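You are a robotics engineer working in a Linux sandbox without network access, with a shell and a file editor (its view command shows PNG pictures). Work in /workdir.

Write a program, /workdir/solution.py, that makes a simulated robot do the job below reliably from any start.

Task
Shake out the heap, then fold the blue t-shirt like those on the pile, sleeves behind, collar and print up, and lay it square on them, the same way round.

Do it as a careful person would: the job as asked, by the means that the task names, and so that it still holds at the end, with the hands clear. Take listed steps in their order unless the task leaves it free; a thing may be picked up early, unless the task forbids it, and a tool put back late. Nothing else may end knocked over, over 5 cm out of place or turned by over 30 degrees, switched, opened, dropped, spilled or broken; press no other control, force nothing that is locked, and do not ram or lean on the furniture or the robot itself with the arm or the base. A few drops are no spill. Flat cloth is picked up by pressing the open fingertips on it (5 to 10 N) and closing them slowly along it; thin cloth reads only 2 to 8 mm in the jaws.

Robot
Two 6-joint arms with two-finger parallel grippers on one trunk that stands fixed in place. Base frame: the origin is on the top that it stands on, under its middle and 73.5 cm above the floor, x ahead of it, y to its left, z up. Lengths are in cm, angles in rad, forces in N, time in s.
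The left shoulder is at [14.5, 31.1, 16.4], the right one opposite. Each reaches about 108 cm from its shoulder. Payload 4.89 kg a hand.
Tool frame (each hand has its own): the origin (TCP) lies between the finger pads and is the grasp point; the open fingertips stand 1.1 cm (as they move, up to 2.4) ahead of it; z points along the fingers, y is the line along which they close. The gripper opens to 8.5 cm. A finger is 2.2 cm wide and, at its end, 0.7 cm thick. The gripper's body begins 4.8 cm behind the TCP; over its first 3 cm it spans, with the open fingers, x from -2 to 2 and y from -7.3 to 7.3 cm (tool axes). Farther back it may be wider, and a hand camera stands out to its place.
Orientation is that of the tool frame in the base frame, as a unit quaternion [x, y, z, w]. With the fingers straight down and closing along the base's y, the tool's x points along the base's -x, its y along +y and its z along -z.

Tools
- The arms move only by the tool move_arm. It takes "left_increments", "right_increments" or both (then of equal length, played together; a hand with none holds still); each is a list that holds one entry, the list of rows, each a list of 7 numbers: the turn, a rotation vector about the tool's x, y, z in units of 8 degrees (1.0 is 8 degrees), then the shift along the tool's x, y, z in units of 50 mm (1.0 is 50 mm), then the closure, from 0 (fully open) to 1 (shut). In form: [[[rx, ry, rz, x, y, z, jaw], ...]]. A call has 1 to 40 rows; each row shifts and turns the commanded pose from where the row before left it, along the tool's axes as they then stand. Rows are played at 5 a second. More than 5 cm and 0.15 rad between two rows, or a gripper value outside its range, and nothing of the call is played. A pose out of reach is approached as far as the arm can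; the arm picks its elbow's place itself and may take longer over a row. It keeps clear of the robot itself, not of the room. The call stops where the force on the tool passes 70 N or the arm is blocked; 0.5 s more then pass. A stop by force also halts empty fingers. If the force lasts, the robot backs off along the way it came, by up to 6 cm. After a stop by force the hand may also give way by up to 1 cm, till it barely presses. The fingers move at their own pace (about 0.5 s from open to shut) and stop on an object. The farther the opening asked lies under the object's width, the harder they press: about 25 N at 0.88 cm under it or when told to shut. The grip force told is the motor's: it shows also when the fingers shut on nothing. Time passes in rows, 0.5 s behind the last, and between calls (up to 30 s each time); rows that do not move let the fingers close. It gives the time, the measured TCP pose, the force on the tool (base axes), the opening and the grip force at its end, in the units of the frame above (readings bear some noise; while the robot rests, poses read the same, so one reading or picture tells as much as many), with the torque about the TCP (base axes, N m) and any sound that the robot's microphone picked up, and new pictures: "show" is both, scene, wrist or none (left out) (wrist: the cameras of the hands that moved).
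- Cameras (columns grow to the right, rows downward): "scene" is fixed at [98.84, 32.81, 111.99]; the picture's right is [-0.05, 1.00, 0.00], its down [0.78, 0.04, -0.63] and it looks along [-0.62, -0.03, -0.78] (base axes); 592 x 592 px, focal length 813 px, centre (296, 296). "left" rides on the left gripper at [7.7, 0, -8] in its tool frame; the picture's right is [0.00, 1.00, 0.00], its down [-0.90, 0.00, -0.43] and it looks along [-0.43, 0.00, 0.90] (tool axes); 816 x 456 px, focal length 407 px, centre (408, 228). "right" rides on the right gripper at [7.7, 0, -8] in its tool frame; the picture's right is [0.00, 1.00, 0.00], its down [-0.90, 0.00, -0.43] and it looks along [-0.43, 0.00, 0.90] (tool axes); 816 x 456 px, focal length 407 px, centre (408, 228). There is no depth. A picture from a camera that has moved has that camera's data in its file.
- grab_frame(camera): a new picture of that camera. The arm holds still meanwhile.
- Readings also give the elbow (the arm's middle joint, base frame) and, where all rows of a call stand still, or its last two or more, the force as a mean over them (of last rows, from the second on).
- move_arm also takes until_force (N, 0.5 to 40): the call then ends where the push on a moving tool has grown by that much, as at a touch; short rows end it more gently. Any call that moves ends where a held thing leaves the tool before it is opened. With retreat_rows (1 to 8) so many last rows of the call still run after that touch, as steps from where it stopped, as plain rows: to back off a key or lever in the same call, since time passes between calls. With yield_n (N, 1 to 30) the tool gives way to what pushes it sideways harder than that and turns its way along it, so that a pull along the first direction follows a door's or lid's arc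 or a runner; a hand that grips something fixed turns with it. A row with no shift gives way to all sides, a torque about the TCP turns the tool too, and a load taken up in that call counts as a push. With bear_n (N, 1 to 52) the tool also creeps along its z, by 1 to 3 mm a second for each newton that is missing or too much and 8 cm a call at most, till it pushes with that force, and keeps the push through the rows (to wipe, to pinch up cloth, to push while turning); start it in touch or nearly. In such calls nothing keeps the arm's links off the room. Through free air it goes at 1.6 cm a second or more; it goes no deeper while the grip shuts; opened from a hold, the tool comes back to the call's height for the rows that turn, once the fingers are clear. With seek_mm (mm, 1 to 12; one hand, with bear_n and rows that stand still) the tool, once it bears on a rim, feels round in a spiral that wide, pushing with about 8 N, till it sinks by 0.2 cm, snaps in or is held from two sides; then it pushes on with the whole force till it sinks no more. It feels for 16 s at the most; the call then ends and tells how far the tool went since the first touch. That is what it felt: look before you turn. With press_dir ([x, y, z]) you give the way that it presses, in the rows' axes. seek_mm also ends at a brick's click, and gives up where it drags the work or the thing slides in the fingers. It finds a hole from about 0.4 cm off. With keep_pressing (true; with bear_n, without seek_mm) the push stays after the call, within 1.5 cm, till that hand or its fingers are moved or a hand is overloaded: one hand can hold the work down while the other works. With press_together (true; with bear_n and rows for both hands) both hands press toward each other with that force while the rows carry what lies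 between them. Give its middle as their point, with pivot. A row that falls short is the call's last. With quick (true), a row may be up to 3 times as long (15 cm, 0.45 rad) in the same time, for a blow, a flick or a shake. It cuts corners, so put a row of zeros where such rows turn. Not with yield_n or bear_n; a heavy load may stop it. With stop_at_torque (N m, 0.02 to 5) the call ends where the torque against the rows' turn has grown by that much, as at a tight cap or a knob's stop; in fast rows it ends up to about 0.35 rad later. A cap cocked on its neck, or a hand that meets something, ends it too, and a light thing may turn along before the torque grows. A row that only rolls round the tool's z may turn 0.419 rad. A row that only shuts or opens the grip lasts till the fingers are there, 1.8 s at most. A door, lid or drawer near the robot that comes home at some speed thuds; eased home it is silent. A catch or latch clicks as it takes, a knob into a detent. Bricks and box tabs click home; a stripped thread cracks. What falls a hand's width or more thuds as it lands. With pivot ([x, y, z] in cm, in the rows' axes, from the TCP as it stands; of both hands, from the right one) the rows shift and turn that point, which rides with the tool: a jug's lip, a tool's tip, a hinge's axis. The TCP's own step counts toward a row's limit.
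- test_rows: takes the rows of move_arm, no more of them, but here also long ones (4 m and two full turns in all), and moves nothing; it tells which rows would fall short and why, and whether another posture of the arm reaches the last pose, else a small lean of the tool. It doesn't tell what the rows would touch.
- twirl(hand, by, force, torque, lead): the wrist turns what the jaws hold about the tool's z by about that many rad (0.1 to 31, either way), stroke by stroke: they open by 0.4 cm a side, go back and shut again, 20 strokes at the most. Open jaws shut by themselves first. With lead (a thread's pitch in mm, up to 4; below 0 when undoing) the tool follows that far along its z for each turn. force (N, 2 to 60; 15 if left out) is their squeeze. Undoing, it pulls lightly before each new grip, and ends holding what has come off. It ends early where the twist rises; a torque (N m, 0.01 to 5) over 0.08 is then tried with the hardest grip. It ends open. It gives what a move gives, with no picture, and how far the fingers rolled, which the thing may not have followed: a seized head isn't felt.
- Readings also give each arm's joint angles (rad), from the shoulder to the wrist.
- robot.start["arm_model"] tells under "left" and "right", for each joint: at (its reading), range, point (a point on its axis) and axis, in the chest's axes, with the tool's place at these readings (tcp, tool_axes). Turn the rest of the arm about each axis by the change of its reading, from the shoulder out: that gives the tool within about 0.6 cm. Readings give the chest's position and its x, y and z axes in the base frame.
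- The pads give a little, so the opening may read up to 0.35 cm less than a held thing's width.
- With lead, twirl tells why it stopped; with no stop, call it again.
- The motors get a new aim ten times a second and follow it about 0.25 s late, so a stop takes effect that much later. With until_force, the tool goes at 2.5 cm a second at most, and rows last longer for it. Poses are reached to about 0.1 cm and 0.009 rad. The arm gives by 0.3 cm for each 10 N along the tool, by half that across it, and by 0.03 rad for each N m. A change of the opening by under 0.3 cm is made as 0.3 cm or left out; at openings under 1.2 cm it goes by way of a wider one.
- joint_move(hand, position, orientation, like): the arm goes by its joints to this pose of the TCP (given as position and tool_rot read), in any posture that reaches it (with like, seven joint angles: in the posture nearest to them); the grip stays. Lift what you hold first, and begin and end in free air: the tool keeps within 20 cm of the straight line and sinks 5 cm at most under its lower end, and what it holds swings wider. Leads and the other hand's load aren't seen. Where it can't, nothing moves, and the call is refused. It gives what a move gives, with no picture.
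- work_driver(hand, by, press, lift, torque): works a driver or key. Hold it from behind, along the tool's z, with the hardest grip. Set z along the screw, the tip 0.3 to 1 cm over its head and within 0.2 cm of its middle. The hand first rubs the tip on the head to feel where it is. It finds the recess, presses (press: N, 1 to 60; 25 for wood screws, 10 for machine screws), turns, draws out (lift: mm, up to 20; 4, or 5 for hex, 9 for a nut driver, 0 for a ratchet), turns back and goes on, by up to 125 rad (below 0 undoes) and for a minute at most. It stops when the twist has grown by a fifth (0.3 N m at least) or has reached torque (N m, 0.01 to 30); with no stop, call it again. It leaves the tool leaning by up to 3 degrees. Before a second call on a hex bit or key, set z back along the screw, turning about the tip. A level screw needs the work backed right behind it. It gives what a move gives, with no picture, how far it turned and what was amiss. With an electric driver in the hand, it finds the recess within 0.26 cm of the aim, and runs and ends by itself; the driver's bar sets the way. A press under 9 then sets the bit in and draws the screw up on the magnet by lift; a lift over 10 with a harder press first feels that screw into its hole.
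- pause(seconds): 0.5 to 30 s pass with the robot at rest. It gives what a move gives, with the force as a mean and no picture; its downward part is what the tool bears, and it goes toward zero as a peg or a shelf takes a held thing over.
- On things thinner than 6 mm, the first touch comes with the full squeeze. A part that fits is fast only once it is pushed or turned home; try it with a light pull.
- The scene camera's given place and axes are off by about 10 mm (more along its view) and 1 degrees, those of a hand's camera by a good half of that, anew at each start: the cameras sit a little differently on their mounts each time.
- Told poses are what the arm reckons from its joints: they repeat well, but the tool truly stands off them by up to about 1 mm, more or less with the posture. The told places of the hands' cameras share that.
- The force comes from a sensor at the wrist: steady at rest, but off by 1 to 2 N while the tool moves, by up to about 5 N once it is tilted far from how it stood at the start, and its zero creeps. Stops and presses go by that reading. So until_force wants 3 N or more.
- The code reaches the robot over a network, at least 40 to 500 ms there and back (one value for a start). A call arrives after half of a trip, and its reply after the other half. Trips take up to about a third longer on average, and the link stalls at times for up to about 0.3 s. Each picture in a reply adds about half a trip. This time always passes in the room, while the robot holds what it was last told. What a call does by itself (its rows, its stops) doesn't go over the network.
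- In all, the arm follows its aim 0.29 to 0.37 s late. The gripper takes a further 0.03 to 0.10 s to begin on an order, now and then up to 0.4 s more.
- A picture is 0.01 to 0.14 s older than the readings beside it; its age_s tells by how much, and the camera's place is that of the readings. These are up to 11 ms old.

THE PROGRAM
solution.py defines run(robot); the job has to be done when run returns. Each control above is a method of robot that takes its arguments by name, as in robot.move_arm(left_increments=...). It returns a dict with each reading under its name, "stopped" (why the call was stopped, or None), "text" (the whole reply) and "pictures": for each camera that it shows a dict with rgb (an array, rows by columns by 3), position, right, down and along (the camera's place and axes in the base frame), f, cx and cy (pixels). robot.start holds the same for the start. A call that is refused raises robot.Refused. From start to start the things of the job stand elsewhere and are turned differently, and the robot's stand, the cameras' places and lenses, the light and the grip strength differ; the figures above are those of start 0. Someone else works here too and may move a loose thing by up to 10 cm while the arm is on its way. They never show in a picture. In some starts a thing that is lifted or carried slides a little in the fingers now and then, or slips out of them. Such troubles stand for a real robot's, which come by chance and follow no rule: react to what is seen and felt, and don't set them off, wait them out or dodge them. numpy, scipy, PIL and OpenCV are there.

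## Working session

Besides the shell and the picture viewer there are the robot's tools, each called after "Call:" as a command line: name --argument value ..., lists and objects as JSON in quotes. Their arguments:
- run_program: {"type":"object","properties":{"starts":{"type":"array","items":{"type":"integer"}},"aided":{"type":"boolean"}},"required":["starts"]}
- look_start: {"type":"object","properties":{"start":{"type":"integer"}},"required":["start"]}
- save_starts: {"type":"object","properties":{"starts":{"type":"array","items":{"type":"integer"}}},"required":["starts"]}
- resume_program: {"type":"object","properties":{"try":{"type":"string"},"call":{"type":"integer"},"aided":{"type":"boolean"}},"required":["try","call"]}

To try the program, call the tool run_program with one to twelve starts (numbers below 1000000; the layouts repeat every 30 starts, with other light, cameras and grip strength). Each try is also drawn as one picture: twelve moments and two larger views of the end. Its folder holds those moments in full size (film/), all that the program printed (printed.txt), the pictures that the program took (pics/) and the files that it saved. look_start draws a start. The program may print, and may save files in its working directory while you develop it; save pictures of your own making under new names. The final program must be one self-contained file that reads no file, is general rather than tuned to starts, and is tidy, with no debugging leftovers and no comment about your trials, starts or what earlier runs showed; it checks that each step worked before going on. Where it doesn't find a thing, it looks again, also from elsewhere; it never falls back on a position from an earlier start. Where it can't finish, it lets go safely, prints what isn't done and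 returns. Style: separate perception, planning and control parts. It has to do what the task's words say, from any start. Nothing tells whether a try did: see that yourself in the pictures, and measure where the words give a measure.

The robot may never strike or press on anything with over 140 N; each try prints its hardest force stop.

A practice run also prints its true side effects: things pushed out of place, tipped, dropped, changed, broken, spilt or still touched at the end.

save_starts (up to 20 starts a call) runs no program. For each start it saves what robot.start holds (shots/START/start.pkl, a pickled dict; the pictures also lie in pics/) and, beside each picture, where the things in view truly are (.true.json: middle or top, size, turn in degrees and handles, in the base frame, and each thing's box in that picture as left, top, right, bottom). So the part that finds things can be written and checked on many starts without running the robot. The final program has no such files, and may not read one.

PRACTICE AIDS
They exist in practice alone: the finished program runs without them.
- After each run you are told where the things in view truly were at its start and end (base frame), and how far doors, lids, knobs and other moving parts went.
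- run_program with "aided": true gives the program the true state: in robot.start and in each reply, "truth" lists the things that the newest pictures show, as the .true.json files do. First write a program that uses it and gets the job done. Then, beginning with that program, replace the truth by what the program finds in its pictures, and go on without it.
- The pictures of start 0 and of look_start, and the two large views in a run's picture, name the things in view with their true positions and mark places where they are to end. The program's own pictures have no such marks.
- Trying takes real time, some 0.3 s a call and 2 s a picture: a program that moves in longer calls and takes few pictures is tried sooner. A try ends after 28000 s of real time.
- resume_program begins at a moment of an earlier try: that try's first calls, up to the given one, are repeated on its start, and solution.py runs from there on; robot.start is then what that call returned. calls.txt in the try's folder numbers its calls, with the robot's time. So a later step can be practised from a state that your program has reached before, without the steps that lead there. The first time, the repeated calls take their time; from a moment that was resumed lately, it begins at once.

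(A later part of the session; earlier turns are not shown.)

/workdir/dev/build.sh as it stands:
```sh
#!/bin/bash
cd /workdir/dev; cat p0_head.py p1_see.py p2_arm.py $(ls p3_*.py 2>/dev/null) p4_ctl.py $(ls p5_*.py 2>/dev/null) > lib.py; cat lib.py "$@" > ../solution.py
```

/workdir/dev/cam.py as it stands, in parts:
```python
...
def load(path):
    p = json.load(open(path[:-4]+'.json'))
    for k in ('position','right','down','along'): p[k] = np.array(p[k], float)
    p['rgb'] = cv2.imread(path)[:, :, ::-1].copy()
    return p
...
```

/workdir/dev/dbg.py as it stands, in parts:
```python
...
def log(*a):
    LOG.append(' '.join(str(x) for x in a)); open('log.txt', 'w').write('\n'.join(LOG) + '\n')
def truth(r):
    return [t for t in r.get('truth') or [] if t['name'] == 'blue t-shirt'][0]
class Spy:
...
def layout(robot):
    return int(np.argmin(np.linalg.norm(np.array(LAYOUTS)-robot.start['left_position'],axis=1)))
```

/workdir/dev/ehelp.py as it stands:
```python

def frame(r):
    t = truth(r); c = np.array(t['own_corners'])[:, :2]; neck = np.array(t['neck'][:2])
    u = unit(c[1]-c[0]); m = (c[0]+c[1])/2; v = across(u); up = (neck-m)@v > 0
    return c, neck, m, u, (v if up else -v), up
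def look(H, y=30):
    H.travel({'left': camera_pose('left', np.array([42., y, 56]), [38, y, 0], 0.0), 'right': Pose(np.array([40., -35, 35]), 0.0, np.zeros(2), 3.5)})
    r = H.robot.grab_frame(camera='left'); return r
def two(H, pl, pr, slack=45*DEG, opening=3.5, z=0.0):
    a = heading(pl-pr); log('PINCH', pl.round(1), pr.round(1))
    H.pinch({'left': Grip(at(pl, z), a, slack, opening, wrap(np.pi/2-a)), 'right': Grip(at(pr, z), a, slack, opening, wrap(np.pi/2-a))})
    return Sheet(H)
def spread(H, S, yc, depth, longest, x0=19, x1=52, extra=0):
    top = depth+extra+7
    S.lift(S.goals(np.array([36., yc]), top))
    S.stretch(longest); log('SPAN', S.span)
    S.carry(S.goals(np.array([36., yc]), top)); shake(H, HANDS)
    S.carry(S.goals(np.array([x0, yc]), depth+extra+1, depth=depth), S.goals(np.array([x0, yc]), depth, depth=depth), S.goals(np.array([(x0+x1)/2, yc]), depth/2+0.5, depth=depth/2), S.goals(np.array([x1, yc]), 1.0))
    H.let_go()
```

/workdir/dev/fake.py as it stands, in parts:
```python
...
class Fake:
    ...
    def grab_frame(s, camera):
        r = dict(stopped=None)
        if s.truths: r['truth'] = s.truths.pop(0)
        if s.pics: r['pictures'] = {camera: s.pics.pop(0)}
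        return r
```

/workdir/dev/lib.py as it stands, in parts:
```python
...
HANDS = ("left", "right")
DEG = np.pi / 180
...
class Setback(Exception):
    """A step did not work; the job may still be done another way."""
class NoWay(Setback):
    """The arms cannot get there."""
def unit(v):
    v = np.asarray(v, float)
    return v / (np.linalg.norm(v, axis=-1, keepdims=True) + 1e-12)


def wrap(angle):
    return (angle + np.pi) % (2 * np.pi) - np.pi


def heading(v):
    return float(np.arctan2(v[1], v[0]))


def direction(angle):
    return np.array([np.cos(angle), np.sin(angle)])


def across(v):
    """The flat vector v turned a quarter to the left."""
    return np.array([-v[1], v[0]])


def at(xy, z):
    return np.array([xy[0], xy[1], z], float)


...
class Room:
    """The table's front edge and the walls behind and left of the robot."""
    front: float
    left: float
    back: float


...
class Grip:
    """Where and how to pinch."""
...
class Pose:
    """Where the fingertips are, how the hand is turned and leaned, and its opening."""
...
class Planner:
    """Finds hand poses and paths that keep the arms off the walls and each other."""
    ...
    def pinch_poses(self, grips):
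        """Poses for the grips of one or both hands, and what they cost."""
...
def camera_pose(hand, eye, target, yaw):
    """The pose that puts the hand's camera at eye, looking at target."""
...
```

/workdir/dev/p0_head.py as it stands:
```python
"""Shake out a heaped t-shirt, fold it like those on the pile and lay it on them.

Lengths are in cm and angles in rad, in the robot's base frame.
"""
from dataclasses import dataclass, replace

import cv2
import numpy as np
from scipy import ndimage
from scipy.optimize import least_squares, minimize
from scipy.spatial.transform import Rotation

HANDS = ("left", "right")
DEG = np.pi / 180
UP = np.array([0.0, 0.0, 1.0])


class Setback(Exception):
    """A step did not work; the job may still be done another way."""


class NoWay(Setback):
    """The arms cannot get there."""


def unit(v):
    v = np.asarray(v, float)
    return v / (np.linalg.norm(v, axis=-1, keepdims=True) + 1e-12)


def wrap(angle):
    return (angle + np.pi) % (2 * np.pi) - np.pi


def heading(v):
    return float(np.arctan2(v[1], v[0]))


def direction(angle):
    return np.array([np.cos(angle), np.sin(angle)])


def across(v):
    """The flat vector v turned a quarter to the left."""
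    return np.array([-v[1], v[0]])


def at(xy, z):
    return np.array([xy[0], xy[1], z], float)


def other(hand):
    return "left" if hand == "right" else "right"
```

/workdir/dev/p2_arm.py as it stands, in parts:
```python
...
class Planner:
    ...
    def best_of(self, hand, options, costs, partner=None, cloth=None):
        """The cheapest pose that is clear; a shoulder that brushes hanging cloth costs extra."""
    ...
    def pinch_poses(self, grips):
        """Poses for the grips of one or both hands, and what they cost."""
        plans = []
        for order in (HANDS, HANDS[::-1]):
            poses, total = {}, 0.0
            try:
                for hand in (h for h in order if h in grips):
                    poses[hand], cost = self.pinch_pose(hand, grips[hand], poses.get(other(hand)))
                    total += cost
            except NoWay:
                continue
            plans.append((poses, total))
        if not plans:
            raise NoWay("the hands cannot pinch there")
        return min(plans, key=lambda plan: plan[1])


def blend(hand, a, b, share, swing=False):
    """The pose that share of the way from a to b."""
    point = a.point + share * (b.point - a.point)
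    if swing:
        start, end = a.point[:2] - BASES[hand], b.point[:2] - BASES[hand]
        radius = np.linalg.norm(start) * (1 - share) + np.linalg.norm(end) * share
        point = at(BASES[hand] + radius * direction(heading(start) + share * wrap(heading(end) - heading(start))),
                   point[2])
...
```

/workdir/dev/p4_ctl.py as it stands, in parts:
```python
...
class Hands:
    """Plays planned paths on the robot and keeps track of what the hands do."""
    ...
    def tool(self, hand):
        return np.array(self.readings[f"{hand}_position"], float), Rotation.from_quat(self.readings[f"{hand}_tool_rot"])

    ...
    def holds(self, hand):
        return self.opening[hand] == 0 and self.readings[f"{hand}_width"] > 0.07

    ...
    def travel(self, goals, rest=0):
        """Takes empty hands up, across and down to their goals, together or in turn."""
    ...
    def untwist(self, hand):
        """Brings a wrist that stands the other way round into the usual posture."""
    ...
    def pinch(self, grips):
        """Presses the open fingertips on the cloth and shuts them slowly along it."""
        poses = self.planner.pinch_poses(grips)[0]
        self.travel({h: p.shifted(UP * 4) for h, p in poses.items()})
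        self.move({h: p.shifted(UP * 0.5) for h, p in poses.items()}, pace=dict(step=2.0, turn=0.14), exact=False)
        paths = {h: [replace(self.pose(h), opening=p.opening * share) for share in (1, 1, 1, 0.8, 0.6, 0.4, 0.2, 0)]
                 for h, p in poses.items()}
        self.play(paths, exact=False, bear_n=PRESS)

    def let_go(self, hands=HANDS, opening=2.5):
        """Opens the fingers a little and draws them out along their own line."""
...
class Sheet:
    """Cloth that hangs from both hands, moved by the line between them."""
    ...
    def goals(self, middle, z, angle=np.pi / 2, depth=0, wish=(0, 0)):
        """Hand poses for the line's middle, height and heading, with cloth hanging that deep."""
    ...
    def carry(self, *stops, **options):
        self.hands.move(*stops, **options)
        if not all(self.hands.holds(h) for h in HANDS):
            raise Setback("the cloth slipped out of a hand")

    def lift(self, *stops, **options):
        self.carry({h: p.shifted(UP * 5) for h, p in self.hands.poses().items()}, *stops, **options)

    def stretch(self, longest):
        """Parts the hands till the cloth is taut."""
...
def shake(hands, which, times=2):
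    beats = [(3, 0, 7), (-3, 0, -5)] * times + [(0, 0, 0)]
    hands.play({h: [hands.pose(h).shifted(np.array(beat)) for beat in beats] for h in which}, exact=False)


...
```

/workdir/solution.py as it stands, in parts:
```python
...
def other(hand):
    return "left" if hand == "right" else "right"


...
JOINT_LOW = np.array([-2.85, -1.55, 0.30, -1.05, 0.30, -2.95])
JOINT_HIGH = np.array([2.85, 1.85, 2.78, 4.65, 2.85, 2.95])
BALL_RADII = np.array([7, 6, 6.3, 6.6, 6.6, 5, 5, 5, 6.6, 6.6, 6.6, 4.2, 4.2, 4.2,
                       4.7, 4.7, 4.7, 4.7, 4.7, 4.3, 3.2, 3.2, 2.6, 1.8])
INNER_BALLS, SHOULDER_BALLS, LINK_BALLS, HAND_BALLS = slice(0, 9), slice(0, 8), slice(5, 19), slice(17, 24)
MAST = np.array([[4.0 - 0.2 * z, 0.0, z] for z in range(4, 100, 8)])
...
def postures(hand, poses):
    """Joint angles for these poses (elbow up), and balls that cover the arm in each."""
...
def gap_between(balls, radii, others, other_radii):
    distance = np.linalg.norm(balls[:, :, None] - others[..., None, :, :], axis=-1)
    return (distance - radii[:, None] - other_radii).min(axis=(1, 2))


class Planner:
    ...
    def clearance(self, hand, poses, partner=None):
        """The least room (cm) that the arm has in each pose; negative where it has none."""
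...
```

```bash
cd /workdir/dev; cat > p1_see.py <<'E'
# ======================================================================================
# Perception
# ======================================================================================

CAMERA_PLACE = np.array([7.7, 0.0, -8.0])                                           # in the tool frame
CAMERA_AXES = np.array([[0, 1, 0], [-0.9027, 0, -0.4302], [-0.4302, 0, 0.9027]]).T  # right, down, along
SCALE = 5                            # cells of a top view in a cm
CORNER = np.array([-4.0, -72.0])     # where its first cell lies
CELLS = np.stack(np.mgrid[:72 * SCALE, :152 * SCALE], -1) / SCALE + CORNER


@dataclass
class Room:
    """The table's front edge and the walls behind and left of the robot."""
    front: float
    left: float
    back: float


class Picture:
    """A picture with its camera; mount is the error of the camera's told place and axes."""

    def __init__(self, data, mount=np.zeros(6)):
        self.data, self.rgb = data, np.asarray(data["rgb"], np.float32)
        axes = np.column_stack([data["right"], data["down"], data["along"]])
        self.place = np.asarray(data["position"], float) + axes @ mount[:3]
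        self.axes = axes @ Rotation.from_rotvec(mount[3:]).as_matrix()
        self.f, self.centre = data["f"], np.array([data["cx"], data["cy"]]) - 0.5

    def pixels(self, points):
        local = (points - self.place) @ self.axes
        return self.f * local[..., :2] / np.maximum(local[..., 2:], 1e-3) + self.centre

    def on_level(self, pixels, z):
        """Where the rays through these pixels meet the level z."""
        flat = (np.asarray(pixels, float) - self.centre) / self.f
        rays = np.concatenate([flat, np.ones_like(flat[..., :1])], -1) @ self.axes.T
        return (self.place + rays * (z - self.place[2]) / rays[..., 2:])[..., :2]

    def from_above(self, z):
        """The picture redrawn as a top view of the level z, and which cells it shows."""
        pixels = self.pixels(np.dstack([CELLS, np.full(CELLS.shape[:2], z)])).astype(np.float32)
        flat = (pixels - self.centre) / self.f
        shown = (pixels > 1).all(-1) & (pixels < np.array(self.rgb.shape[1::-1]) - 2).all(-1)
        shown &= (flat[..., 1] < 0.14) | (np.abs(flat[..., 0]) < 0.3)       # not behind the open fingers
        return cv2.remap(cv2.GaussianBlur(self.rgb, (0, 0), 0.7), pixels, None, cv2.INTER_LINEAR), shown


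def blueness(rgb):
    return np.log((rgb[..., 2] + 8) / (rgb[..., 0] + 8))


def disc(radius):
    size = 2 * int(round(radius * SCALE)) + 1
    return cv2.getStructuringElement(cv2.MORPH_ELLIPSE, (size, size))


def sample(field, points):
    """A top view's values at these places."""
    cells = np.moveaxis((np.asarray(points, float) - CORNER) * SCALE, -1, 0)
    return ndimage.map_coordinates(field, cells.reshape(2, -1), order=1, mode="nearest").reshape(cells.shape[1:])


class Blob:
    """A piece of cloth as it shows from above."""

    def __init__(self, mask):
        self.mask, self.points = mask, CELLS[mask]
        self.area, self.centre = mask.sum() / SCALE ** 2, self.points.mean(0)
        inside, outside = (cv2.distanceTransform(m.astype(np.uint8), cv2.DIST_L2, 5) for m in (mask, ~mask))
        self.depth = (inside - outside - np.where(mask, 0.5, -0.5)) / SCALE       # how far inside the outline

    def nearest(self, point, margin):
        """The nearest place that lies that far inside."""
        points = CELLS[self.depth >= min(margin, self.depth.max())]
        return points[np.argmin(np.linalg.norm(points - point, axis=1))]

    def edge(self, start, way):
        """Where a line from start leaves the cloth."""
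        line = start + np.arange(0, 70, 0.1)[:, None] * way
        return line[np.argmax(sample(self.depth, line) < 0)]
E
sed -i 's/for share in (1, 1, 1, 0.8, 0.6, 0.4, 0.2, 0)\]/for share in (1, 1, 0.6, 0.3, 0, 0, 0, 0, 0, 0)]/' p4_ctl.py
cat > e3.py <<'E'

def park(): return Pose(np.array([44., -45, 48]), 0.0, np.zeros(2), 3.5)
class St: pass
def see(H, pile, y, room):
    H.travel({'left': camera_pose('left', np.array([room.front-8, y, 58]), [room.front-16, y, 0], 0.0), 'right': Pose(np.array([40., min(y-55, -25), 40]), 0.0, np.zeros(2), 3.5)})
    r = H.robot.grab_frame(camera='left'); s = St(); s.r = r
    s.c, s.neck, s.m, s.u, s.v, s.up = frame(r)
    rgb, shown = Picture(r['pictures']['left']).from_above(0.5); b = cv2.GaussianBlur(blueness(rgb), (0, 0), 1)
    d = CELLS-pile.c
    ok = shown & (CELLS[..., 0] > 9) & ~((np.abs(d@pile.out) < 15) & (np.abs(d@across(pile.out)) < 13))
    lo, hi = np.percentile(b[ok & (CELLS[..., 0] < room.front) & (np.abs(CELLS[..., 1]-y) < 30)], [20, 95])
    m = cv2.morphologyEx(((b > hi-0.35*(hi-lo)) & ok).astype(np.uint8), cv2.MORPH_OPEN, disc(0.4))
    lab, n = ndimage.label(m); m = lab == 1+np.argmax(np.bincount(lab.ravel())[1:])
    s.blob = Blob(ndimage.binary_fill_holes(cv2.morphologyEx(m.astype(np.uint8), cv2.MORPH_CLOSE, disc(0.8))))
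    log('SEE area', round(s.blob.area), 'centre', s.blob.centre.round(1), 'up', s.up)
    return s
def hold(H, a, b, slack, opening, end=np.pi/2, span=None):
    best = None
    for pl, pr in ((a, b), (b, a)):
        ang = heading(pl-pr); turn = wrap(end-ang)
        if abs(turn) > 125*DEG: continue
        g = {'left': Grip(at(pl, 0), ang, slack, opening, turn), 'right': Grip(at(pr, 0), ang, slack, opening, turn)}
        try: c = H.planner.pinch_poses(g)[1]+0.3*abs(turn)
        except NoWay: continue
        if best is None or c < best[0]: best = (c, g)
    if best is None: raise NoWay(f'no hold {a} {b}')
    log('PINCH', {h: g.point.round(1).tolist() for h, g in best[1].items()}, round(best[0], 2))
    H.pinch(best[1])
    if not all(H.holds(h) for h in HANDS): raise Setback('missed')
    return Sheet(H)
def lay(H, S, yc, depth, x0, x1, extra=0, longest=None, shakes=2):
    top = depth+extra+5; P = lambda x: np.array([x, yc])
    S.lift(S.goals(P(36.), top))
    if longest: S.stretch(longest); log('SPAN', S.span); S.carry(S.goals(P(36.), top))
    if shakes: shake(H, HANDS, shakes)
    S.carry(S.goals(P(x0), depth+extra+1, depth=depth), S.goals(P(x0), depth, depth=depth), S.goals(P((x0+x1)/2), depth/2+0.5, depth=depth/2), S.goals(P(x1), 1.0))
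    H.let_go()
def onto_pile(H, s, pile, lean, opening):
    v = s.v2; u = across(v); plans = []
    side = across(pile.out)          # toward +y
    end = None
    for sign in (1, -1):
        o = s.neck+sign*u*9.45-v*10
        a = s.blob.edge(o, -v)+v*1.5; b = s.neck+sign*u*9.45-v*1.6      # fold edge, shoulder
        for body in (-1, 1):          # the body hangs toward -y or +y over the pile
            # rotation that takes v to -out; the held line then lies on side `sign*across(-out)`
            if (sign*across(-pile.out))@side*body > 0: continue
            for (pl, pr, d) in ((b, a, -pile.out), (a, b, pile.out)):
                ang = heading(pl-pr); turn = wrap(heading(d)-ang)
                if abs(turn) > 125*DEG: continue
                g = {'left': Grip(at(pl, 0), ang, 0, opening, turn), 'right': Grip(at(pr, 0), ang, 0, opening, turn)}
                try: c = H.planner.pinch_poses(g)[1]+0.3*abs(turn)+(0.5 if body > 0 else 0)+(0.5 if pl is a else 0)
                except NoWay: continue
                plans.append((c, g, heading(d), body, a, b))
    for c, g, ang, body, a, b in sorted(plans, key=lambda p: p[0]):
        log('PLAN', round(c, 2), {h: x.point.round(1).tolist() for h, x in g.items()}, round(ang/DEG), body)
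    c, g, ang, body, a, b = min(plans, key=lambda p: p[0])
    H.pinch(g)
    if not all(H.holds(h) for h in HANDS): raise Setback('missed')
    S = Sheet(H); w = side*body; top = 4.8
    length = (s.neck-a)@v+1.5+3.0; log('LENGTH', length)
    mid = pile.c+pile.out*(length/2-1.5-np.linalg.norm(a-b)/2)
    here = (a+b)/2
    S.lift(S.goals(here+(s.blob.centre-here)*0.8, 26, S.angle), S.goals(np.array([36., (here[1]+mid[1])/2]), top+38, S.angle+wrap(ang-S.angle)/2), S.goals(mid-w*6, top+37, ang), rest=3)
    S.carry(S.goals(mid-w*6, top+35.5, ang), S.goals(mid+w*9.45, top+19.5, ang), rest=2)
    S.carry(S.goals(mid-w*9.45, top+1.0, ang, wish=w*lean))
    H.let_go()
def pile_look(H, pile):
    eye = np.array([pile.c[0]+6, max(pile.c[1], -25), 42])
    H.travel({'right': park(), 'left': camera_pose('left', eye, at(pile.c, 4), 0.0)})
    return H.robot.grab_frame(camera='left')
def job(robot, k, V):
    room = Room(57.5, 55, -24) if k in (20, 27) else Room(52.5, 73, -28)
    H = Hands(robot, Planner(room))
    for h in HANDS: H.untwist(h)
    H.travel({'right': park(), 'left': camera_pose('left', np.array([46., 0, 60]), [38, 0, 0], 0.0)})
    r = robot.grab_frame(camera='left'); t = [t for t in r['truth'] if t['name'].startswith('folded')][0]; log(t)
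    pile = St(); pile.c = np.array(t['centre'][:2]); pile.out = direction((t['yaw']-90)*DEG)
    for yaw, off in ((-60, [-4, 6]), (60, [6, 8])):
        H.travel({'left': camera_pose('left', np.array([pile.c[0]+off[0]+4, max(pile.c[1], -30)+off[1], 40]), at(pile.c, 4), yaw*DEG)}); robot.grab_frame(camera='left')
    pile_look(H, pile)
    y0 = max(pile.c[1]+17, -20); yl = min(y0+23, 33); F = room.front
    s = see(H, pile, yl if k not in (20, 27) else 5, room); cen = np.array(truth(s.r)['centre'][:2])
    S = hold(H, s.c[2]+unit(cen-s.c[2])*0.5, s.c[3]+unit(cen-s.c[3])*0.5, 90*DEG, 3.5)
    lay(H, S, yl, 33, 17, 49.5, longest=52)
    s = see(H, pile, yl, room); out = unit(s.u*np.sign(s.u[1]))
    if V[0] in 'HS':
        a, b = (s.blob.nearest(c+unit(s.m-c)*1.5+s.v*1.5, 1.4) for c in s.c[:2])
        S = hold(H, a, b, 45*DEG, 3.0); S.span += V[3]
        lay(H, S, yl-2, 44, 16, 58, extra=4)
    else:
        i = int(np.argmin(s.c[:2, 1])); h_ = s.blob.nearest(s.c[i]+unit(s.neck-s.c[i])*2, 1.4); s_ = s.blob.nearest(min(s.c[2:], key=lambda p: p[1]), 1.4)
        flip = not s.up
        S = two(H, *((h_, s_) if flip else (s_, h_)), slack=60*DEG)
        lay(H, S, y0+(27 if flip else 17), 35, 16, 50, extra=10, longest=38)
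    s = see(H, pile, yl, room)
    if V[0] == 'S':
        w = V[4]; a, b = (s.blob.nearest(s.neck+s.u*w*g-s.v*(2.4 if w > 11 else 1.2), 1.4) for g in (1, -1))
        S = hold(H, a, b, 30*DEG, 3.0, end=0.0); P = lambda y: np.array([34., y]); L = 39.3 if w > 11 else 40.5
        S.lift(S.goals(np.array([34., yl]), 30), S.goals(P(y0+20), 47, 0.0), rest=2)
        S.carry(S.goals(P(y0+22.5), L, 0.0), S.goals(P(y0+22.5), L-1, 0.0)) if 0 else None
        f = -1 if s.up else 1      # the way the front faces
        ya, yb = (y0+22.5, y0+1) if f < 0 else (y0+1, y0+22.5)
        S.carry(S.goals(P(ya), L+0.5, 0.0), S.goals(P(yb), L-21.5, 0.0), rest=2)
        S.carry(S.goals(P(yb-f*(L-22.4)), 1.0, 0.0)); H.let_go()
    else:
        o = s.neck-s.v*19.6; a, b = (s.blob.edge(o, s.u*g)-s.u*g*1.5 for g in (1, -1))
        a, b = (p if p[0] < F-1.5 else p-s.u*np.sign(s.u[0])*(p[0]-F+1.5) for p in (a, b))
        S = hold(H, a, b, 15*DEG, 3.0, end=heading(across(-s.v))+0.0 if 0 else np.pi/2) if V[0] == 'H' else None
        if S is None:
            pl, pr = (a, b) if (a-b)@across(-s.v) > 0 else (b, a); S = two(H, pl, pr, slack=15*DEG, opening=3.0)
        S.span += 0.5
        lay(H, S, min(y0+20, 29), 23.5, 24, 46.5, extra=4, shakes=0)
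    s = see(H, pile, yl, room); s.v2 = across(s.u)*np.sign(across(s.u)@(s.neck-s.blob.centre))
    onto_pile(H, s, pile, V[1]*DEG, V[2])
    r = pile_look(H, pile); t = truth(r); print(k, V, {x: t[x] for x in t if x != 'box'})
    H.travel({'left': camera_pose('left', at(pile.c+[20, 24], 24), at(pile.c, 4), 0.6)}); robot.grab_frame(camera='left')
def run(robot):
    k = layout(robot); robot = Spy(robot)
    V = {2: ('H', 0, 3, 0), 7: ('H', 0, 2, 1), 8: ('H', 30, 3, 0), 10: ('H', 30, 2, 1), 11: ('H', 45, 3, 1), 27: ('H', 0, 3, 1),
         14: ('X', 0, 3), 15: ('X', 30, 3), 16: ('X', 0, 2), 17: ('S', 0, 3, 1, 12), 19: ('S', 30, 3, 0, 9.5), 21: ('S', 0, 3, 1, 12)}[k]
    try: job(robot, k, V)
    except Exception as e:
        import traceback; log(traceback.format_exc()); print(k, V, 'FAILED', repr(e))
E
./build.sh dbg.py ehelp.py e3.py; cat /tmp/t4.py | head -30
```

```text
import sys,os,time; sys.path[:0]=['/workdir','/workdir/dev']; os.chdir('/tmp')
import solution, fake, numpy as np
for v in (1,2):
    solution.VARIANT=v
    f=fake.Fake(2,[[dict(name='blue t-shirt',own_corners=0,neck=0,lies_open=0,top_z=0)]]*3)
    try: solution.run(f)
    except solution.Setback as e: print('FAIL',e,solution.LOG[-2:])
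    print(f.t)
```

```bash
cd /workdir/dev; python3 - <<'E'
s=open('e3.py').read()
s=s.replace("lay(H, S, min(y0+20, 29), 23.5, 24, 46.5, extra=4, shakes=0)","lay(H, S, min(y0+20, 29), 23.5, 21, 47, extra=4, shakes=0)")
s=s.replace("        S.carry(S.goals(P(y0+22.5), L, 0.0), S.goals(P(y0+22.5), L-1, 0.0)) if 0 else None\n","")
open('e3.py','w').write(s)
E
./build.sh dbg.py ehelp.py e3.py; cat > /tmp/t5.py <<'E'
import sys,os,time,json,glob; sys.path[:0]=['/workdir','/workdir/dev']; os.chdir('/tmp')
import solution as S, fake, numpy as np, cv2
half=[(16,0),(16.7,26.4),(18.7,24.9),(25.1,31.5),(20.2,36.4),(14.6,39.9),(6.8,43),(5.6,44.7),(0,43.2)]
P=np.array(half+[(-u,v) for u,v in half[::-1]])
def state(o,v,up,v0=0,v1=50):
    v=np.array(v,float); u=S.across(v)*(-1 if up else 1); W=lambda p: np.array(o)+np.asarray(p)[...,:1]*u+np.asarray(p)[...,1:]*v
    Q=P.copy(); Q[:,1]=np.clip(Q[:,1],v0,v1)
    m=np.zeros(S.CELLS.shape[:2],np.uint8); cv2.fillPoly(m,[np.round((W(Q)-S.CORNER)*5)[:,::-1].astype(np.int32)],1)
    t=dict(name='blue t-shirt',own_corners=[list(x)+[0] for x in W([(-16,0),(16,0),(-22,31),(22,31)])],neck=list(W((0,41.7)))+[0],lies_open=1,top_z=1,centre=list(W((0,22))))
    s=S.St(); s.r=dict(truth=[t]); s.c,s.neck,s.m,s.u,s.v,s.up=S.frame(s.r); s.blob=S.Blob(m>0); return s
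for k in map(int,sys.argv[1:]):
    th=[t for f in glob.glob(f'/workdir/shots/{k}/pics/*.true.json') for t in json.load(open(f))['things']]
    sh=[t for t in th if t['name']=='blue t-shirt'][0]; pl=[t for t in th if t['name'].startswith('folded')]
    pl=pl[0] if pl else dict(name='folded',centre=[35,-41.3,3],yaw=120)
    y0=max(pl['centre'][1]+17,-20); yl=min(y0+23,33)
    h=state((0,0),(1,0),1); h.r=dict(truth=[sh]); h.c=np.array(sh['own_corners'])[:,:2]
    seq=[h,state((21.5,yl),(1,0),False,0,28)]
    if k in (14,15,16): seq+=[state((34,y0+44),(0,-1),True),state((69,min(y0+20,29)),(-1,0),True,22)]
    elif k in (17,19,21): seq+=[state((59.5,yl-2),(-1,0),True),state((34,y0+1-22.4),(0,1),True,22.4)]
    else: seq+=[state((59.5,yl-2),(-1,0),True),state((69,min(y0+20,29)),(-1,0),True,22)]
    S.see=lambda *a: seq.pop(0)
    f=fake.Fake(k,[[pl,sh]]*9); S.LOG.clear(); t=time.time(); S.run(f) ; print('  ',round(f.t),round(time.time()-t,1),[l for l in S.LOG if l[:4] in('PINC','PLAN')][1:]); 
    if 'Traceback' in S.LOG[-1]: print([l for l in S.LOG[-1].split('\n') if 'job' in l or 'onto' in l or 'lay' in l][:4])
E
python3 /tmp/t5.py 2 7 8 10 11 27 14 15 16 17 19 21 2>&1 | grep -v "'name'" | cut -c1-700
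```

```text
2 ('H', 0, 3, 0) FAILED NoWay('no clear way for the hands')
   0 1.9 []
['    try: job(robot, k, V)', '  File "/workdir/solution.py", line 692, in job']
7 ('H', 0, 2, 1) FAILED NoWay('no clear way for the hands')
   0 1.7 []
['    try: job(robot, k, V)', '  File "/workdir/solution.py", line 692, in job']
8 ('H', 30, 3, 0) FAILED NoWay('no clear way for the hands')
   0 1.8 []
['    try: job(robot, k, V)', '  File "/workdir/solution.py", line 692, in job']
10 ('H', 30, 2, 1) FAILED NoWay('no clear way for the hands')
   0 1.7 []
['    try: job(robot, k, V)', '  File "/workdir/solution.py", line 692, in job']
11 ('H', 45, 3, 1) FAILED NoWay('no clear way for the hands')
   0 1.8 []
['    try: job(robot, k, V)', '  File "/workdir/solution.py", line 692, in job']
27 ('H', 0, 3, 1) FAILED NoWay('no clear way for the hands')
   0 1.4 []
['    try: job(robot, k, V)', '  File "/workdir/solution.py", line 692, in job']
14 ('X', 0, 3) FAILED NoWay('no clear way for the hands')
   0 1.5 []
['    try: job(robot, k, V)', '  File "/workdir/solution.py", line 692, in job']
15 ('X', 30, 3) FAILED NoWay('no clear way for the hands')
   0 1.6 []
['    try: job(robot, k, V)', '  File "/workdir/solution.py", line 692, in job']
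16 ('X', 0, 2) FAILED NoWay('no clear way for the hands')
   0 1.9 []
['    try: job(robot, k, V)', '  File "/workdir/solution.py", line 692, in job']
17 ('S', 0, 3, 1, 12) FAILED NoWay('no clear way for the hands')
   0 1.8 []
['    try: job(robot, k, V)', '  File "/workdir/solution.py", line 692, in job']
19 ('S', 30, 3, 0, 9.5) FAILED NoWay('no clear way for the hands')
   0 1.8 []
['    try: job(robot, k, V)', '  File "/workdir/solution.py", line 692, in job']
21 ('S', 0, 3, 1, 12) FAILED NoWay('no clear way for the hands')
   0 1.8 []
['    try: job(robot, k, V)', '  File "/workdir/solution.py", line 692, in job']
```

```bash
cd /tmp; cat > /tmp/t6.py <<'E'
import sys,os; sys.path[:0]=['/workdir','/workdir/dev']
from solution import *
P=Planner(Room(52.5,73,-28))
for z in (62,58,54,50):
  for tilt in (0,4,8,14):
    print(z,tilt,[ [round(float(P.clearance('left',[camera_pose('left',np.array([x,y,z]),[x-tilt,y,0],0.)])[0]),1) for y in (-20,-10,0,10,20,30,40)] for x in (40,46)])
print(P.clearance('right',[park()]))
E
python3 /tmp/t6.py
```

```text
62 0 [[-6.0, -6.0, 0.4, 7.7, 11.3, 13.4, 14.0], [-6.0, -6.0, -6.0, 1.5, 6.9, 9.4, 10.5]]
62 4 [[-6.0, -6.0, -0.4, 7.3, 11.0, 13.1, 14.0], [-6.0, -6.0, -6.0, 0.6, 6.3, 9.0, 10.1]]
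62 8 [[-6.0, -6.0, -1.2, 7.0, 10.8, 12.9, 13.9], [-6.0, -6.0, -6.0, -0.3, 5.9, 8.7, 9.8]]
62 14 [[-6.0, -6.0, -2.4, 6.7, 10.5, 12.7, 13.7], [-6.0, -6.0, -6.0, -1.5, 5.4, 8.3, 9.5]]
58 0 [[-6.0, -6.0, 6.6, 11.7, 13.9, 14.0, 14.0], [-6.0, -6.0, -1.0, 7.2, 11.0, 13.2, 13.9]]
58 4 [[-6.0, -6.0, 6.1, 11.4, 13.9, 14.0, 14.0], [-6.0, -6.0, -2.7, 6.7, 10.6, 12.8, 13.7]]
58 8 [[-6.0, -6.0, 5.7, 11.1, 13.9, 14.0, 14.0], [-6.0, -6.0, -6.0, 6.2, 10.2, 12.4, 13.4]]
58 14 [[-6.0, -6.0, 5.2, 10.7, 13.8, 13.9, 14.0], [-6.0, -6.0, -6.0, 5.5, 9.7, 12.0, 13.1]]
54 0 [[-6.0, 2.7, 10.5, 13.8, 14.0, 14.0, 14.0], [-6.0, -6.0, 5.6, 11.1, 13.7, 13.9, 13.9]]
54 4 [[-6.0, 1.9, 10.1, 13.7, 13.9, 14.0, 14.0], [-6.0, -6.0, 4.8, 10.6, 13.6, 13.8, 13.9]]
54 8 [[-6.0, 1.2, 9.7, 13.6, 13.9, 14.0, 14.0], [-6.0, -6.0, 4.1, 10.1, 13.5, 13.8, 13.8]]
54 14 [[-6.0, 0.1, 9.3, 13.6, 13.9, 14.0, 14.0], [-6.0, -6.0, 3.2, 9.5, 13.1, 13.7, 13.8]]
50 0 [[-6.0, 7.3, 13.4, 13.8, 14.0, 14.0, 14.0], [-6.0, 0.3, 9.5, 13.4, 13.8, 13.9, 14.0]]
50 4 [[-6.0, 6.7, 13.2, 13.8, 14.0, 14.0, 14.0], [-6.0, -1.3, 8.8, 13.3, 13.7, 13.9, 13.9]]
50 8 [[-6.0, 6.2, 12.8, 13.7, 13.9, 14.0, 14.0], [-6.0, -3.6, 8.2, 13.2, 13.6, 13.8, 13.9]]
50 14 [[-6.0, 5.4, 12.3, 13.6, 13.9, 14.0, 14.0], [-6.0, -6.0, 7.4, 12.6, 13.5, 13.7, 13.8]]
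[13.74089936]
```

```bash
cd /workdir/dev; python3 - <<'E'
s=open('p2_arm.py').read()
s=s.replace('''        return min(plans, key=lambda plan: plan[1])

''','''        return min(plans, key=lambda plan: plan[1])

    def viewpoint(self, eye, target, yaw=0.0):
        """A pose of the left hand that looks at target from eye, or from as near to it as it reaches."""
        eye, shares = np.asarray(eye, float), np.linspace(0, 1, 21)
        within_reach = np.array([eye[0], 25.0, 0.7 * eye[2]])
        options = [camera_pose("left", eye + share * (within_reach - eye), target, yaw) for share in shares]
        return self.best_of("left", options, 5 * shares)[0]

''')
open('p2_arm.py','w').write(s)
s=open('e3.py').read()
s=s.replace("camera_pose('left', ","H.planner.viewpoint(").replace("np.array([46., 0, 60]), [38, 0, 0]","np.array([44., 6, 58]), [38, -4, 0]").replace("max(pile.c[1], -25), 42","pile.c[1], 42").replace("max(pile.c[1], -30)+off[1]","pile.c[1]+off[1]")
open('e3.py','w').write(s)
E
./build.sh dbg.py ehelp.py e3.py; python3 /tmp/t5.py 2 7 8 10 11 27 14 15 16 17 19 21 2>&1 | sed "s/{'name'.*//" | cut -c1-600
```

```text
2 ('H', 0, 3, 0) 
   87 1.3 ["PINCH {'left': [23.0, 45.2, 0.0], 'right': [23.0, 16.2, 0.0]} 2.13", "PINCH {'left': [37.4, 44.1, 0.0], 'right': [37.4, 13.5, 0.0]} 0.3", "PLAN 1.13 {'left': [28.9, 18.3, 0.0], 'right': [45.7, 18.3, 0.0]} 171 1", "PLAN 1.76 {'left': [45.7, 18.3, 0.0], 'right': [28.9, 18.3, 0.0]} -9 1", "PLAN 2.46 {'left': [45.7, 37.1, 0.0], 'right': [28.9, 37.1, 0.0]} -9 -1"]
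7 ('H', 0, 2, 1) FAILED NoWay('no clear path')
   76 1.7 ["PINCH {'left': [23.0, 28.8, 0.0], 'right': [23.0, -0.2, 0.0]} 1.12", "PINCH {'left': [37.4, 27.7, 0.0], 'right': [37.4, -2.9, 0.0]} 0.25", "PLAN 0.79 {'left': [28.9, 20.7, 0.0], 'right': [45.7, 20.7, 0.0]} 166 -1", "PLAN 1.16 {'left': [28.9, 1.9, 0.0], 'right': [45.7, 1.9, 0.0]} 166 1", "PLAN 1.29 {'left': [45.7, 20.7, 0.0], 'right': [28.9, 20.7, 0.0]} -14 -1", "PLAN 1.66 {'left': [45.7, 1.9, 0.0], 'right': [28.9, 1.9, 0.0]} -14 1"]
['    try: job(robot, k, V)', '  File "/workdir/solution.py", line 737, in job', '    onto_pile(H, s, pile, V[1]*DEG, V[2])', '  File "/workdir/solution.py", line 688, in onto_pile']
8 ('H', 30, 3, 0) 
   86 1.5 ["PINCH {'left': [23.0, 30.2, 0.0], 'right': [23.0, 1.2, 0.0]} 1.31", "PINCH {'left': [37.4, 28.9, 0.0], 'right': [37.4, -1.7, 0.0]} 0.25", "PLAN 1.14 {'left': [28.9, 3.3, 0.0], 'right': [45.7, 3.3, 0.0]} 168 1", "PLAN 1.17 {'left': [28.9, 22.1, 0.0], 'right': [45.7, 22.1, 0.0]} 168 -1", "PLAN 1.28 {'left': [45.7, 22.1, 0.0], 'right': [28.9, 22.1, 0.0]} -12 -1", "PLAN 1.64 {'left': [45.7, 3.3, 0.0], 'right': [28.9, 3.3, 0.0]} -12 1"]
10 ('H', 30, 2, 1) 
   86 1.3 ["PINCH {'left': [23.0, 42.6, 0.0], 'right': [23.0, 13.4, 0.0]} 2.45", "PINCH {'left': [37.4, 41.3, 0.0], 'right': [37.4, 10.7, 0.0]} 0.31", "PLAN 1.05 {'left': [28.9, 15.6, 0.0], 'right': [45.7, 15.6, 0.0]} 179 1", "PLAN 1.7 {'left': [45.7, 15.6, 0.0], 'right': [28.9, 15.6, 0.0]} -1 1", "PLAN 1.89 {'left': [45.7, 34.4, 0.0], 'right': [28.9, 34.4, 0.0]} -1 -1", "PLAN 3.26 {'left': [28.9, 34.4, 0.0], 'right': [45.7, 34.4, 0.0]} 179 -1"]
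11 ('H', 45, 3, 1) 
   85 1.6 ["PINCH {'left': [23.0, 32.8, 0.0], 'right': [23.0, 3.6, 0.0]} 1.69", "PINCH {'left': [37.4, 31.5, 0.0], 'right': [37.4, 0.9, 0.0]} 0.24", "PLAN 1.06 {'left': [28.9, 5.8, 0.0], 'right': [45.7, 5.8, 0.0]} -175 1", "PLAN 1.22 {'left': [45.7, 24.6, 0.0], 'right': [28.9, 24.6, 0.0]} 5 -1", "PLAN 1.22 {'left': [28.9, 24.6, 0.0], 'right': [45.7, 24.6, 0.0]} -175 -1", "PLAN 1.64 {'left': [45.7, 5.8, 0.0], 'right': [28.9, 5.8, 0.0]} 5 1"]
27 ('H', 0, 3, 1) FAILED NoWay('no clear way for the hands')
   28 2.4 ["PINCH {'left': [23.0, 17.6, 0.0], 'right': [23.0, -11.6, 0.0]} 0.56"]
['    try: job(robot, k, V)', '  File "/workdir/solution.py", line 712, in job']
14 ('X', 0, 3) 
   89 1.6 ['PINCH [23.4  3. ] [48.2 -1.6]', 'PINCH [18.7 16.4] [49.3 16.4]', "PLAN 1.09 {'left': [28.9, 5.1, 0.0], 'right': [45.7, 5.1, 0.0]} -170 1", "PLAN 1.23 {'left': [45.7, 23.9, 0.0], 'right': [28.9, 23.9, 0.0]} 10 -1", "PLAN 1.24 {'left': [28.9, 23.9, 0.0], 'right': [45.7, 23.9, 0.0]} -170 -1", "PLAN 1.63 {'left': [45.7, 5.1, 0.0], 'right': [28.9, 5.1, 0.0]} 10 1"]
15 ('X', 30, 3) FAILED NoWay('no clear path')
   46 1.4 ['PINCH [23.4 12.2] [48.2  7.8]']
['    try: job(robot, k, V)', '  File "/workdir/solution.py", line 718, in job', '    lay(H, S, y0+(27 if flip else 17), 35, 16, 50, extra=10, longest=38)', '  File "/workdir/solution.py", line 659, in lay']
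16 ('X', 0, 2) 
   89 1.7 ['PINCH [23.4  1.4] [48.2 -3.2]', 'PINCH [18.7 14.8] [49.3 14.8]', "PLAN 1.15 {'left': [28.9, 3.5, 0.0], 'right': [45.7, 3.5, 0.0]} -158 1", "PLAN 1.27 {'left': [45.7, 22.3, 0.0], 'right': [28.9, 22.3, 0.0]} 22 -1", "PLAN 1.28 {'left': [28.9, 22.3, 0.0], 'right': [45.7, 22.3, 0.0]} -158 -1", "PLAN 1.65 {'left': [45.7, 3.5, 0.0], 'right': [28.9, 3.5, 0.0]} 22 1"]
17 ('S', 0, 3, 1, 12) 
   91 1.8 ["PINCH {'left': [23.0, 31.0, 0.0], 'right': [23.0, 2.0, 0.0]} 1.46", "PINCH {'left': [20.2, 26.4, 0.0], 'right': [20.2, 2.6, 0.0]} 1.84", "PLAN 0.76 {'left': [43.4, 12.2, 0.0], 'right': [43.4, -4.3, 0.0]} 170 -1", "PLAN 1.24 {'left': [24.6, 12.2, 0.0], 'right': [24.6, -4.3, 0.0]} 170 1"]
19 ('S', 30, 3, 0, 9.5) 
   92 2.0 ["PINCH {'left': [23.0, 30.4, 0.0], 'right': [23.0, 1.2, 0.0]} 1.34", "PINCH {'left': [19.0, 23.2, 0.0], 'right': [19.0, 4.4, 0.0]} 1.97", "PLAN 1.43 {'left': [43.4, 11.5, 0.0], 'right': [43.4, -4.9, 0.0]} -158 -1", "PLAN 1.93 {'left': [24.6, 11.5, 0.0], 'right': [24.6, -4.9, 0.0]} -158 1"]
21 ('S', 0, 3, 1, 12) 
   92 1.8 ["PINCH {'left': [23.0, 17.6, 0.0], 'right': [23.0, -11.6, 0.0]} 0.56", "PINCH {'left': [20.2, 13.0, 0.0], 'right': [20.2, -11.0, 0.0]} 0.81", "PLAN 1.42 {'left': [43.4, -1.3, 0.0], 'right': [43.4, -17.7, 0.0]} -150 -1", "PLAN 2.14 {'left': [24.6, -1.3, 0.0], 'right': [24.6, -17.7, 0.0]} -150 1"]
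```

```bash
cd /tmp; cat >> /tmp/t5.py <<'E'
    if 'Traceback' in S.LOG[-1] and os.environ.get('V'): print(S.LOG[-1][-1500:], S.LOG[-3:-1])
E
V=1 python3 /tmp/t5.py 7 27 15 2>&1 | sed "s/{'name'.*//" | grep -v '\^\^\|~~' | cut -c1-420 | grep -v "^  File\|PINCH"
```

```text
7 ('H', 0, 2, 1) FAILED NoWay('no clear path')
['    try: job(robot, k, V)', '  File "/workdir/solution.py", line 737, in job', '    onto_pile(H, s, pile, V[1]*DEG, V[2])', '  File "/workdir/solution.py", line 688, in onto_pile']
Traceback (most recent call last):
solution.NoWay: no clear path
 ['LENGTH 22.899999999998855', '#34 move_arm 21 [] t=75.6 wall=1 | [26.1, -17.8, 44.0] F[0.0, 0.0, 0.0] w0.24 g0.0 | [42.8, -22.3, 44.1] F[0.0, 0.0, 0.0] w0.24 g0.1']
27 ('H', 0, 3, 1) FAILED NoWay('no clear way for the hands')
['    try: job(robot, k, V)', '  File "/workdir/solution.py", line 712, in job']
Traceback (most recent call last):
solution.NoWay: no clear way for the hands
15 ('X', 30, 3) FAILED NoWay('no clear path')
['    try: job(robot, k, V)', '  File "/workdir/solution.py", line 718, in job', '    lay(H, S, y0+(27 if flip else 17), 35, 16, 50, extra=10, longest=38)', '  File "/workdir/solution.py", line 659, in lay']
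Traceback (most recent call last):
solution.NoWay: no clear path
 ['#23 move_arm 1 [] t=44.0 wall=4 | [36.0, 46.2, 52.3] F[0.0, 0.0, 0.0] w0.24 g0.1 | [36.0, 15.2, 52.3] F[0.0, 0.0, 0.0] w0.24 g0.1', "#24 move_arm 5 ['quick'] t=45.8 wall=4 | [36.0, 46.2, 52.3] F[0.0, 0.0, 0.0] w0.24 g0.1 | [36.0, 15.2, 52.3] F[0.0, 0.0, 0.0] w0.24 g0.1"]
```

```bash
cd /tmp; cat > /tmp/why.py <<'E'
import solution as S, numpy as np
from solution import *
def gaps(self, hand, poses, partner):
    joints, balls = postures(hand, poses); moving = balls[:, 3:]
    return dict(joint=np.minimum(joints - JOINT_LOW, JOINT_HIGH - joints)*20, back=(moving[..., 0] - BALL_RADII[3:]).min(1) - self.room.back,
      wall=self.room.left - (moving[..., 1] + BALL_RADII[3:]).max(1), low=(balls[:, LINK_BALLS, 2] - BALL_RADII[LINK_BALLS]).min(1) - 8, lowhand=(balls[:, 19:23, 2] - BALL_RADII[19:23]).min(1) + 1,
      self=gap_between(balls[:, HAND_BALLS], BALL_RADII[HAND_BALLS], balls[:, INNER_BALLS], BALL_RADII[INNER_BALLS]) - 0.5,
      mast=gap_between(moving, BALL_RADII[3:], MAST, np.full(len(MAST), 5.0)), other=gap_between(balls, BALL_RADII, postures(other(hand), partner)[1], BALL_RADII) - 1.5)
orig=S.Planner.is_clear
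def is_clear(self, paths, now):
    ok=orig(self,paths,now)
    if not ok:
        out=[]
        for h,p in paths.items():
            for n,g in gaps(self,h,p,paths.get(other(h),[now[other(h)]])).items():
                if g.min()<-0.5:
                    i=np.unravel_index(np.argmin(g),g.shape); out.append(f'{h} {n} {g.min():.1f} at {[int(x) for x in i]}/{len(p)} {p[i[0]].point.round(0)} yaw {p[i[0]].yaw/DEG:.0f} lean {(p[i[0]].lean/DEG).round(0)} ends {(now[h].lean/DEG).round(0)} {(p[-1].lean/DEG).round(0)}')
        print('   X',out)
    return ok
S.Planner.is_clear=is_clear
E
sed -i 's/^import solution as S, fake, numpy as np, cv2/&\nif os.environ.get("W"): import why/' t5.py; W=1 python3 /tmp/t5.py 7 27 15 2>&1 | sed "s/{'name'.*//" | grep "   X\|FAIL" | uniq | cut -c1-330
```

```text
   X ['right other -4.8 at [8]/15 [35. 14. 25.] yaw -43 lean [0. 0.] ends [0. 0.] [0. 0.]', 'left back -0.7 at [5]/15 [24. 21. 18.] yaw -4 lean [9. 8.] ends [15. 14.] [0. 0.]', 'left other -4.8 at [8]/15 [28. 22. 25.] yaw -28 lean [6. 6.] ends [15. 14.] [0. 0.]']
   X ['left back -0.8 at [7]/19 [24. 21. 19.] yaw -6 lean [8. 8.] ends [15. 14.] [0. 0.]']
   X ['right joint -3.5 at [2, 5]/5 [ 41. -31.  31.] yaw 166 lean [ 6. 12.] ends [0. 0.] [10. 20.]']
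   X ['right joint -3.8 at [3, 5]/11 [ 42. -27.  35.] yaw 166 lean [ 5. 21.] ends [0. 0.] [10. 20.]']
   X ['right joint -3.5 at [4, 5]/12 [ 42. -27.  35.] yaw 166 lean [ 5. 20.] ends [0. 0.] [10. 20.]']
7 ('H', 0, 2, 1) FAILED NoWay('no clear path')
   X ['left wall -3.2 at [10]/11 [23. 18. 13.] yaw 90 lean [-0. 10.] ends [0. 0.] [-0. 10.]']
   X ['left wall -3.2 at [11]/12 [23. 18. 13.] yaw 90 lean [-0. 10.] ends [0. 0.] [-0. 10.]']
   X ['left wall -3.2 at [10]/11 [23. 18. 13.] yaw 90 lean [-0. 10.] ends [0. 0.] [-0. 10.]']
   X ['left wall -3.2 at [11]/12 [23. 18. 13.] yaw 90 lean [-0. 10.] ends [0. 0.] [-0. 10.]']
   X ['left wall -3.2 at [10]/11 [23. 18. 13.] yaw 90 lean [-0. 10.] ends [0. 0.] [-0. 10.]']
   X ['left wall -3.2 at [11]/12 [23. 18. 13.] yaw 90 lean [-0. 10.] ends [0. 0.] [-0. 10.]']
   X ['left wall -3.2 at [5]/6 [23. 18. 13.] yaw 90 lean [-0. 10.] ends [0. 0.] [-0. 10.]']
   X ['left wall -3.2 at [6]/7 [23. 18. 13.] yaw 90 lean [-0. 10.] ends [0. 0.] [-0. 10.]']
27 ('H', 0, 3, 1) FAILED NoWay('no clear way for the hands')
   X ['right other -4.8 at [8]/15 [35. 22. 25.] yaw -43 lean [0. 0.] ends [0. 0.] [0. 0.]', 'left back -5.3 at [5]/15 [24. 26. 18.] yaw -4 lean [9. 8.] ends [15. 14.] [0. 0.]', 'left other -4.8 at [8]/15 [28. 30. 25.] yaw -28 lean [6. 6.] ends [15. 14.] [0. 0.]']
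   X ['left back -5.3 at [7]/19 [24. 26. 19.] yaw -6 lean [8. 8.] ends [15. 14.] [0. 0.]']
   X ['right other -5.9 at [6]/12 [16. 16. 40.] yaw -90 lean [0. 0.] ends [0. 0.] [0. 0.]', 'left joint -inf at [3, 0]/12 [16. 46. 42.] yaw -90 lean [-10.  17.] ends [-30.  40.] [ 30. -30.]', 'left mast -5.3 at [3]/12 [16. 46. 42.] yaw -90 lean [-10.  17.] ends [-30.  40.] [ 30. -30.]', 'left other -5.9 at [6]/12 [16. 46. 40.] y
   X ['right other -5.5 at [9]/19 [16. 16. 40.] yaw -90 lean [-7. 23.] ends [0. 0.] [0. 0.]', 'left joint -inf at [3, 0]/19 [16. 46. 42.] yaw -90 lean [-10.  16.] ends [-30.  40.] [ 30. -30.]', 'left mast -5.3 at [3]/19 [16. 46. 42.] yaw -90 lean [-10.  16.] ends [-30.  40.] [ 30. -30.]', 'left other -5.5 at [9]/19 [16. 46. 40.]
   X ['right other -8.1 at [9]/18 [16. 16. 40.] yaw -90 lean [-4. 26.] ends [0. 0.] [0. 0.]', 'left joint -inf at [8, 0]/18 [16. 46. 40.] yaw -90 lean [ -4. -16.] ends [-30.  40.] [ 30. -30.]', 'left other -8.1 at [9]/18 [16. 46. 40.] yaw -90 lean [  3. -20.] ends [-30.  40.] [ 30. -30.]']
   X ['right other -9.8 at [7]/18 [16. 16. 40.] yaw -90 lean [ 4. 40.] ends [0. 0.] [0. 0.]', 'left joint -inf at [8, 0]/18 [16. 46. 40.] yaw -90 lean [ -3. -16.] ends [-30.  40.] [ 30. -30.]', 'left other -9.8 at [7]/18 [16. 46. 40.] yaw -90 lean [-10. -12.] ends [-30.  40.] [ 30. -30.]']
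15 ('X', 30, 3) FAILED NoWay('no clear path')
```

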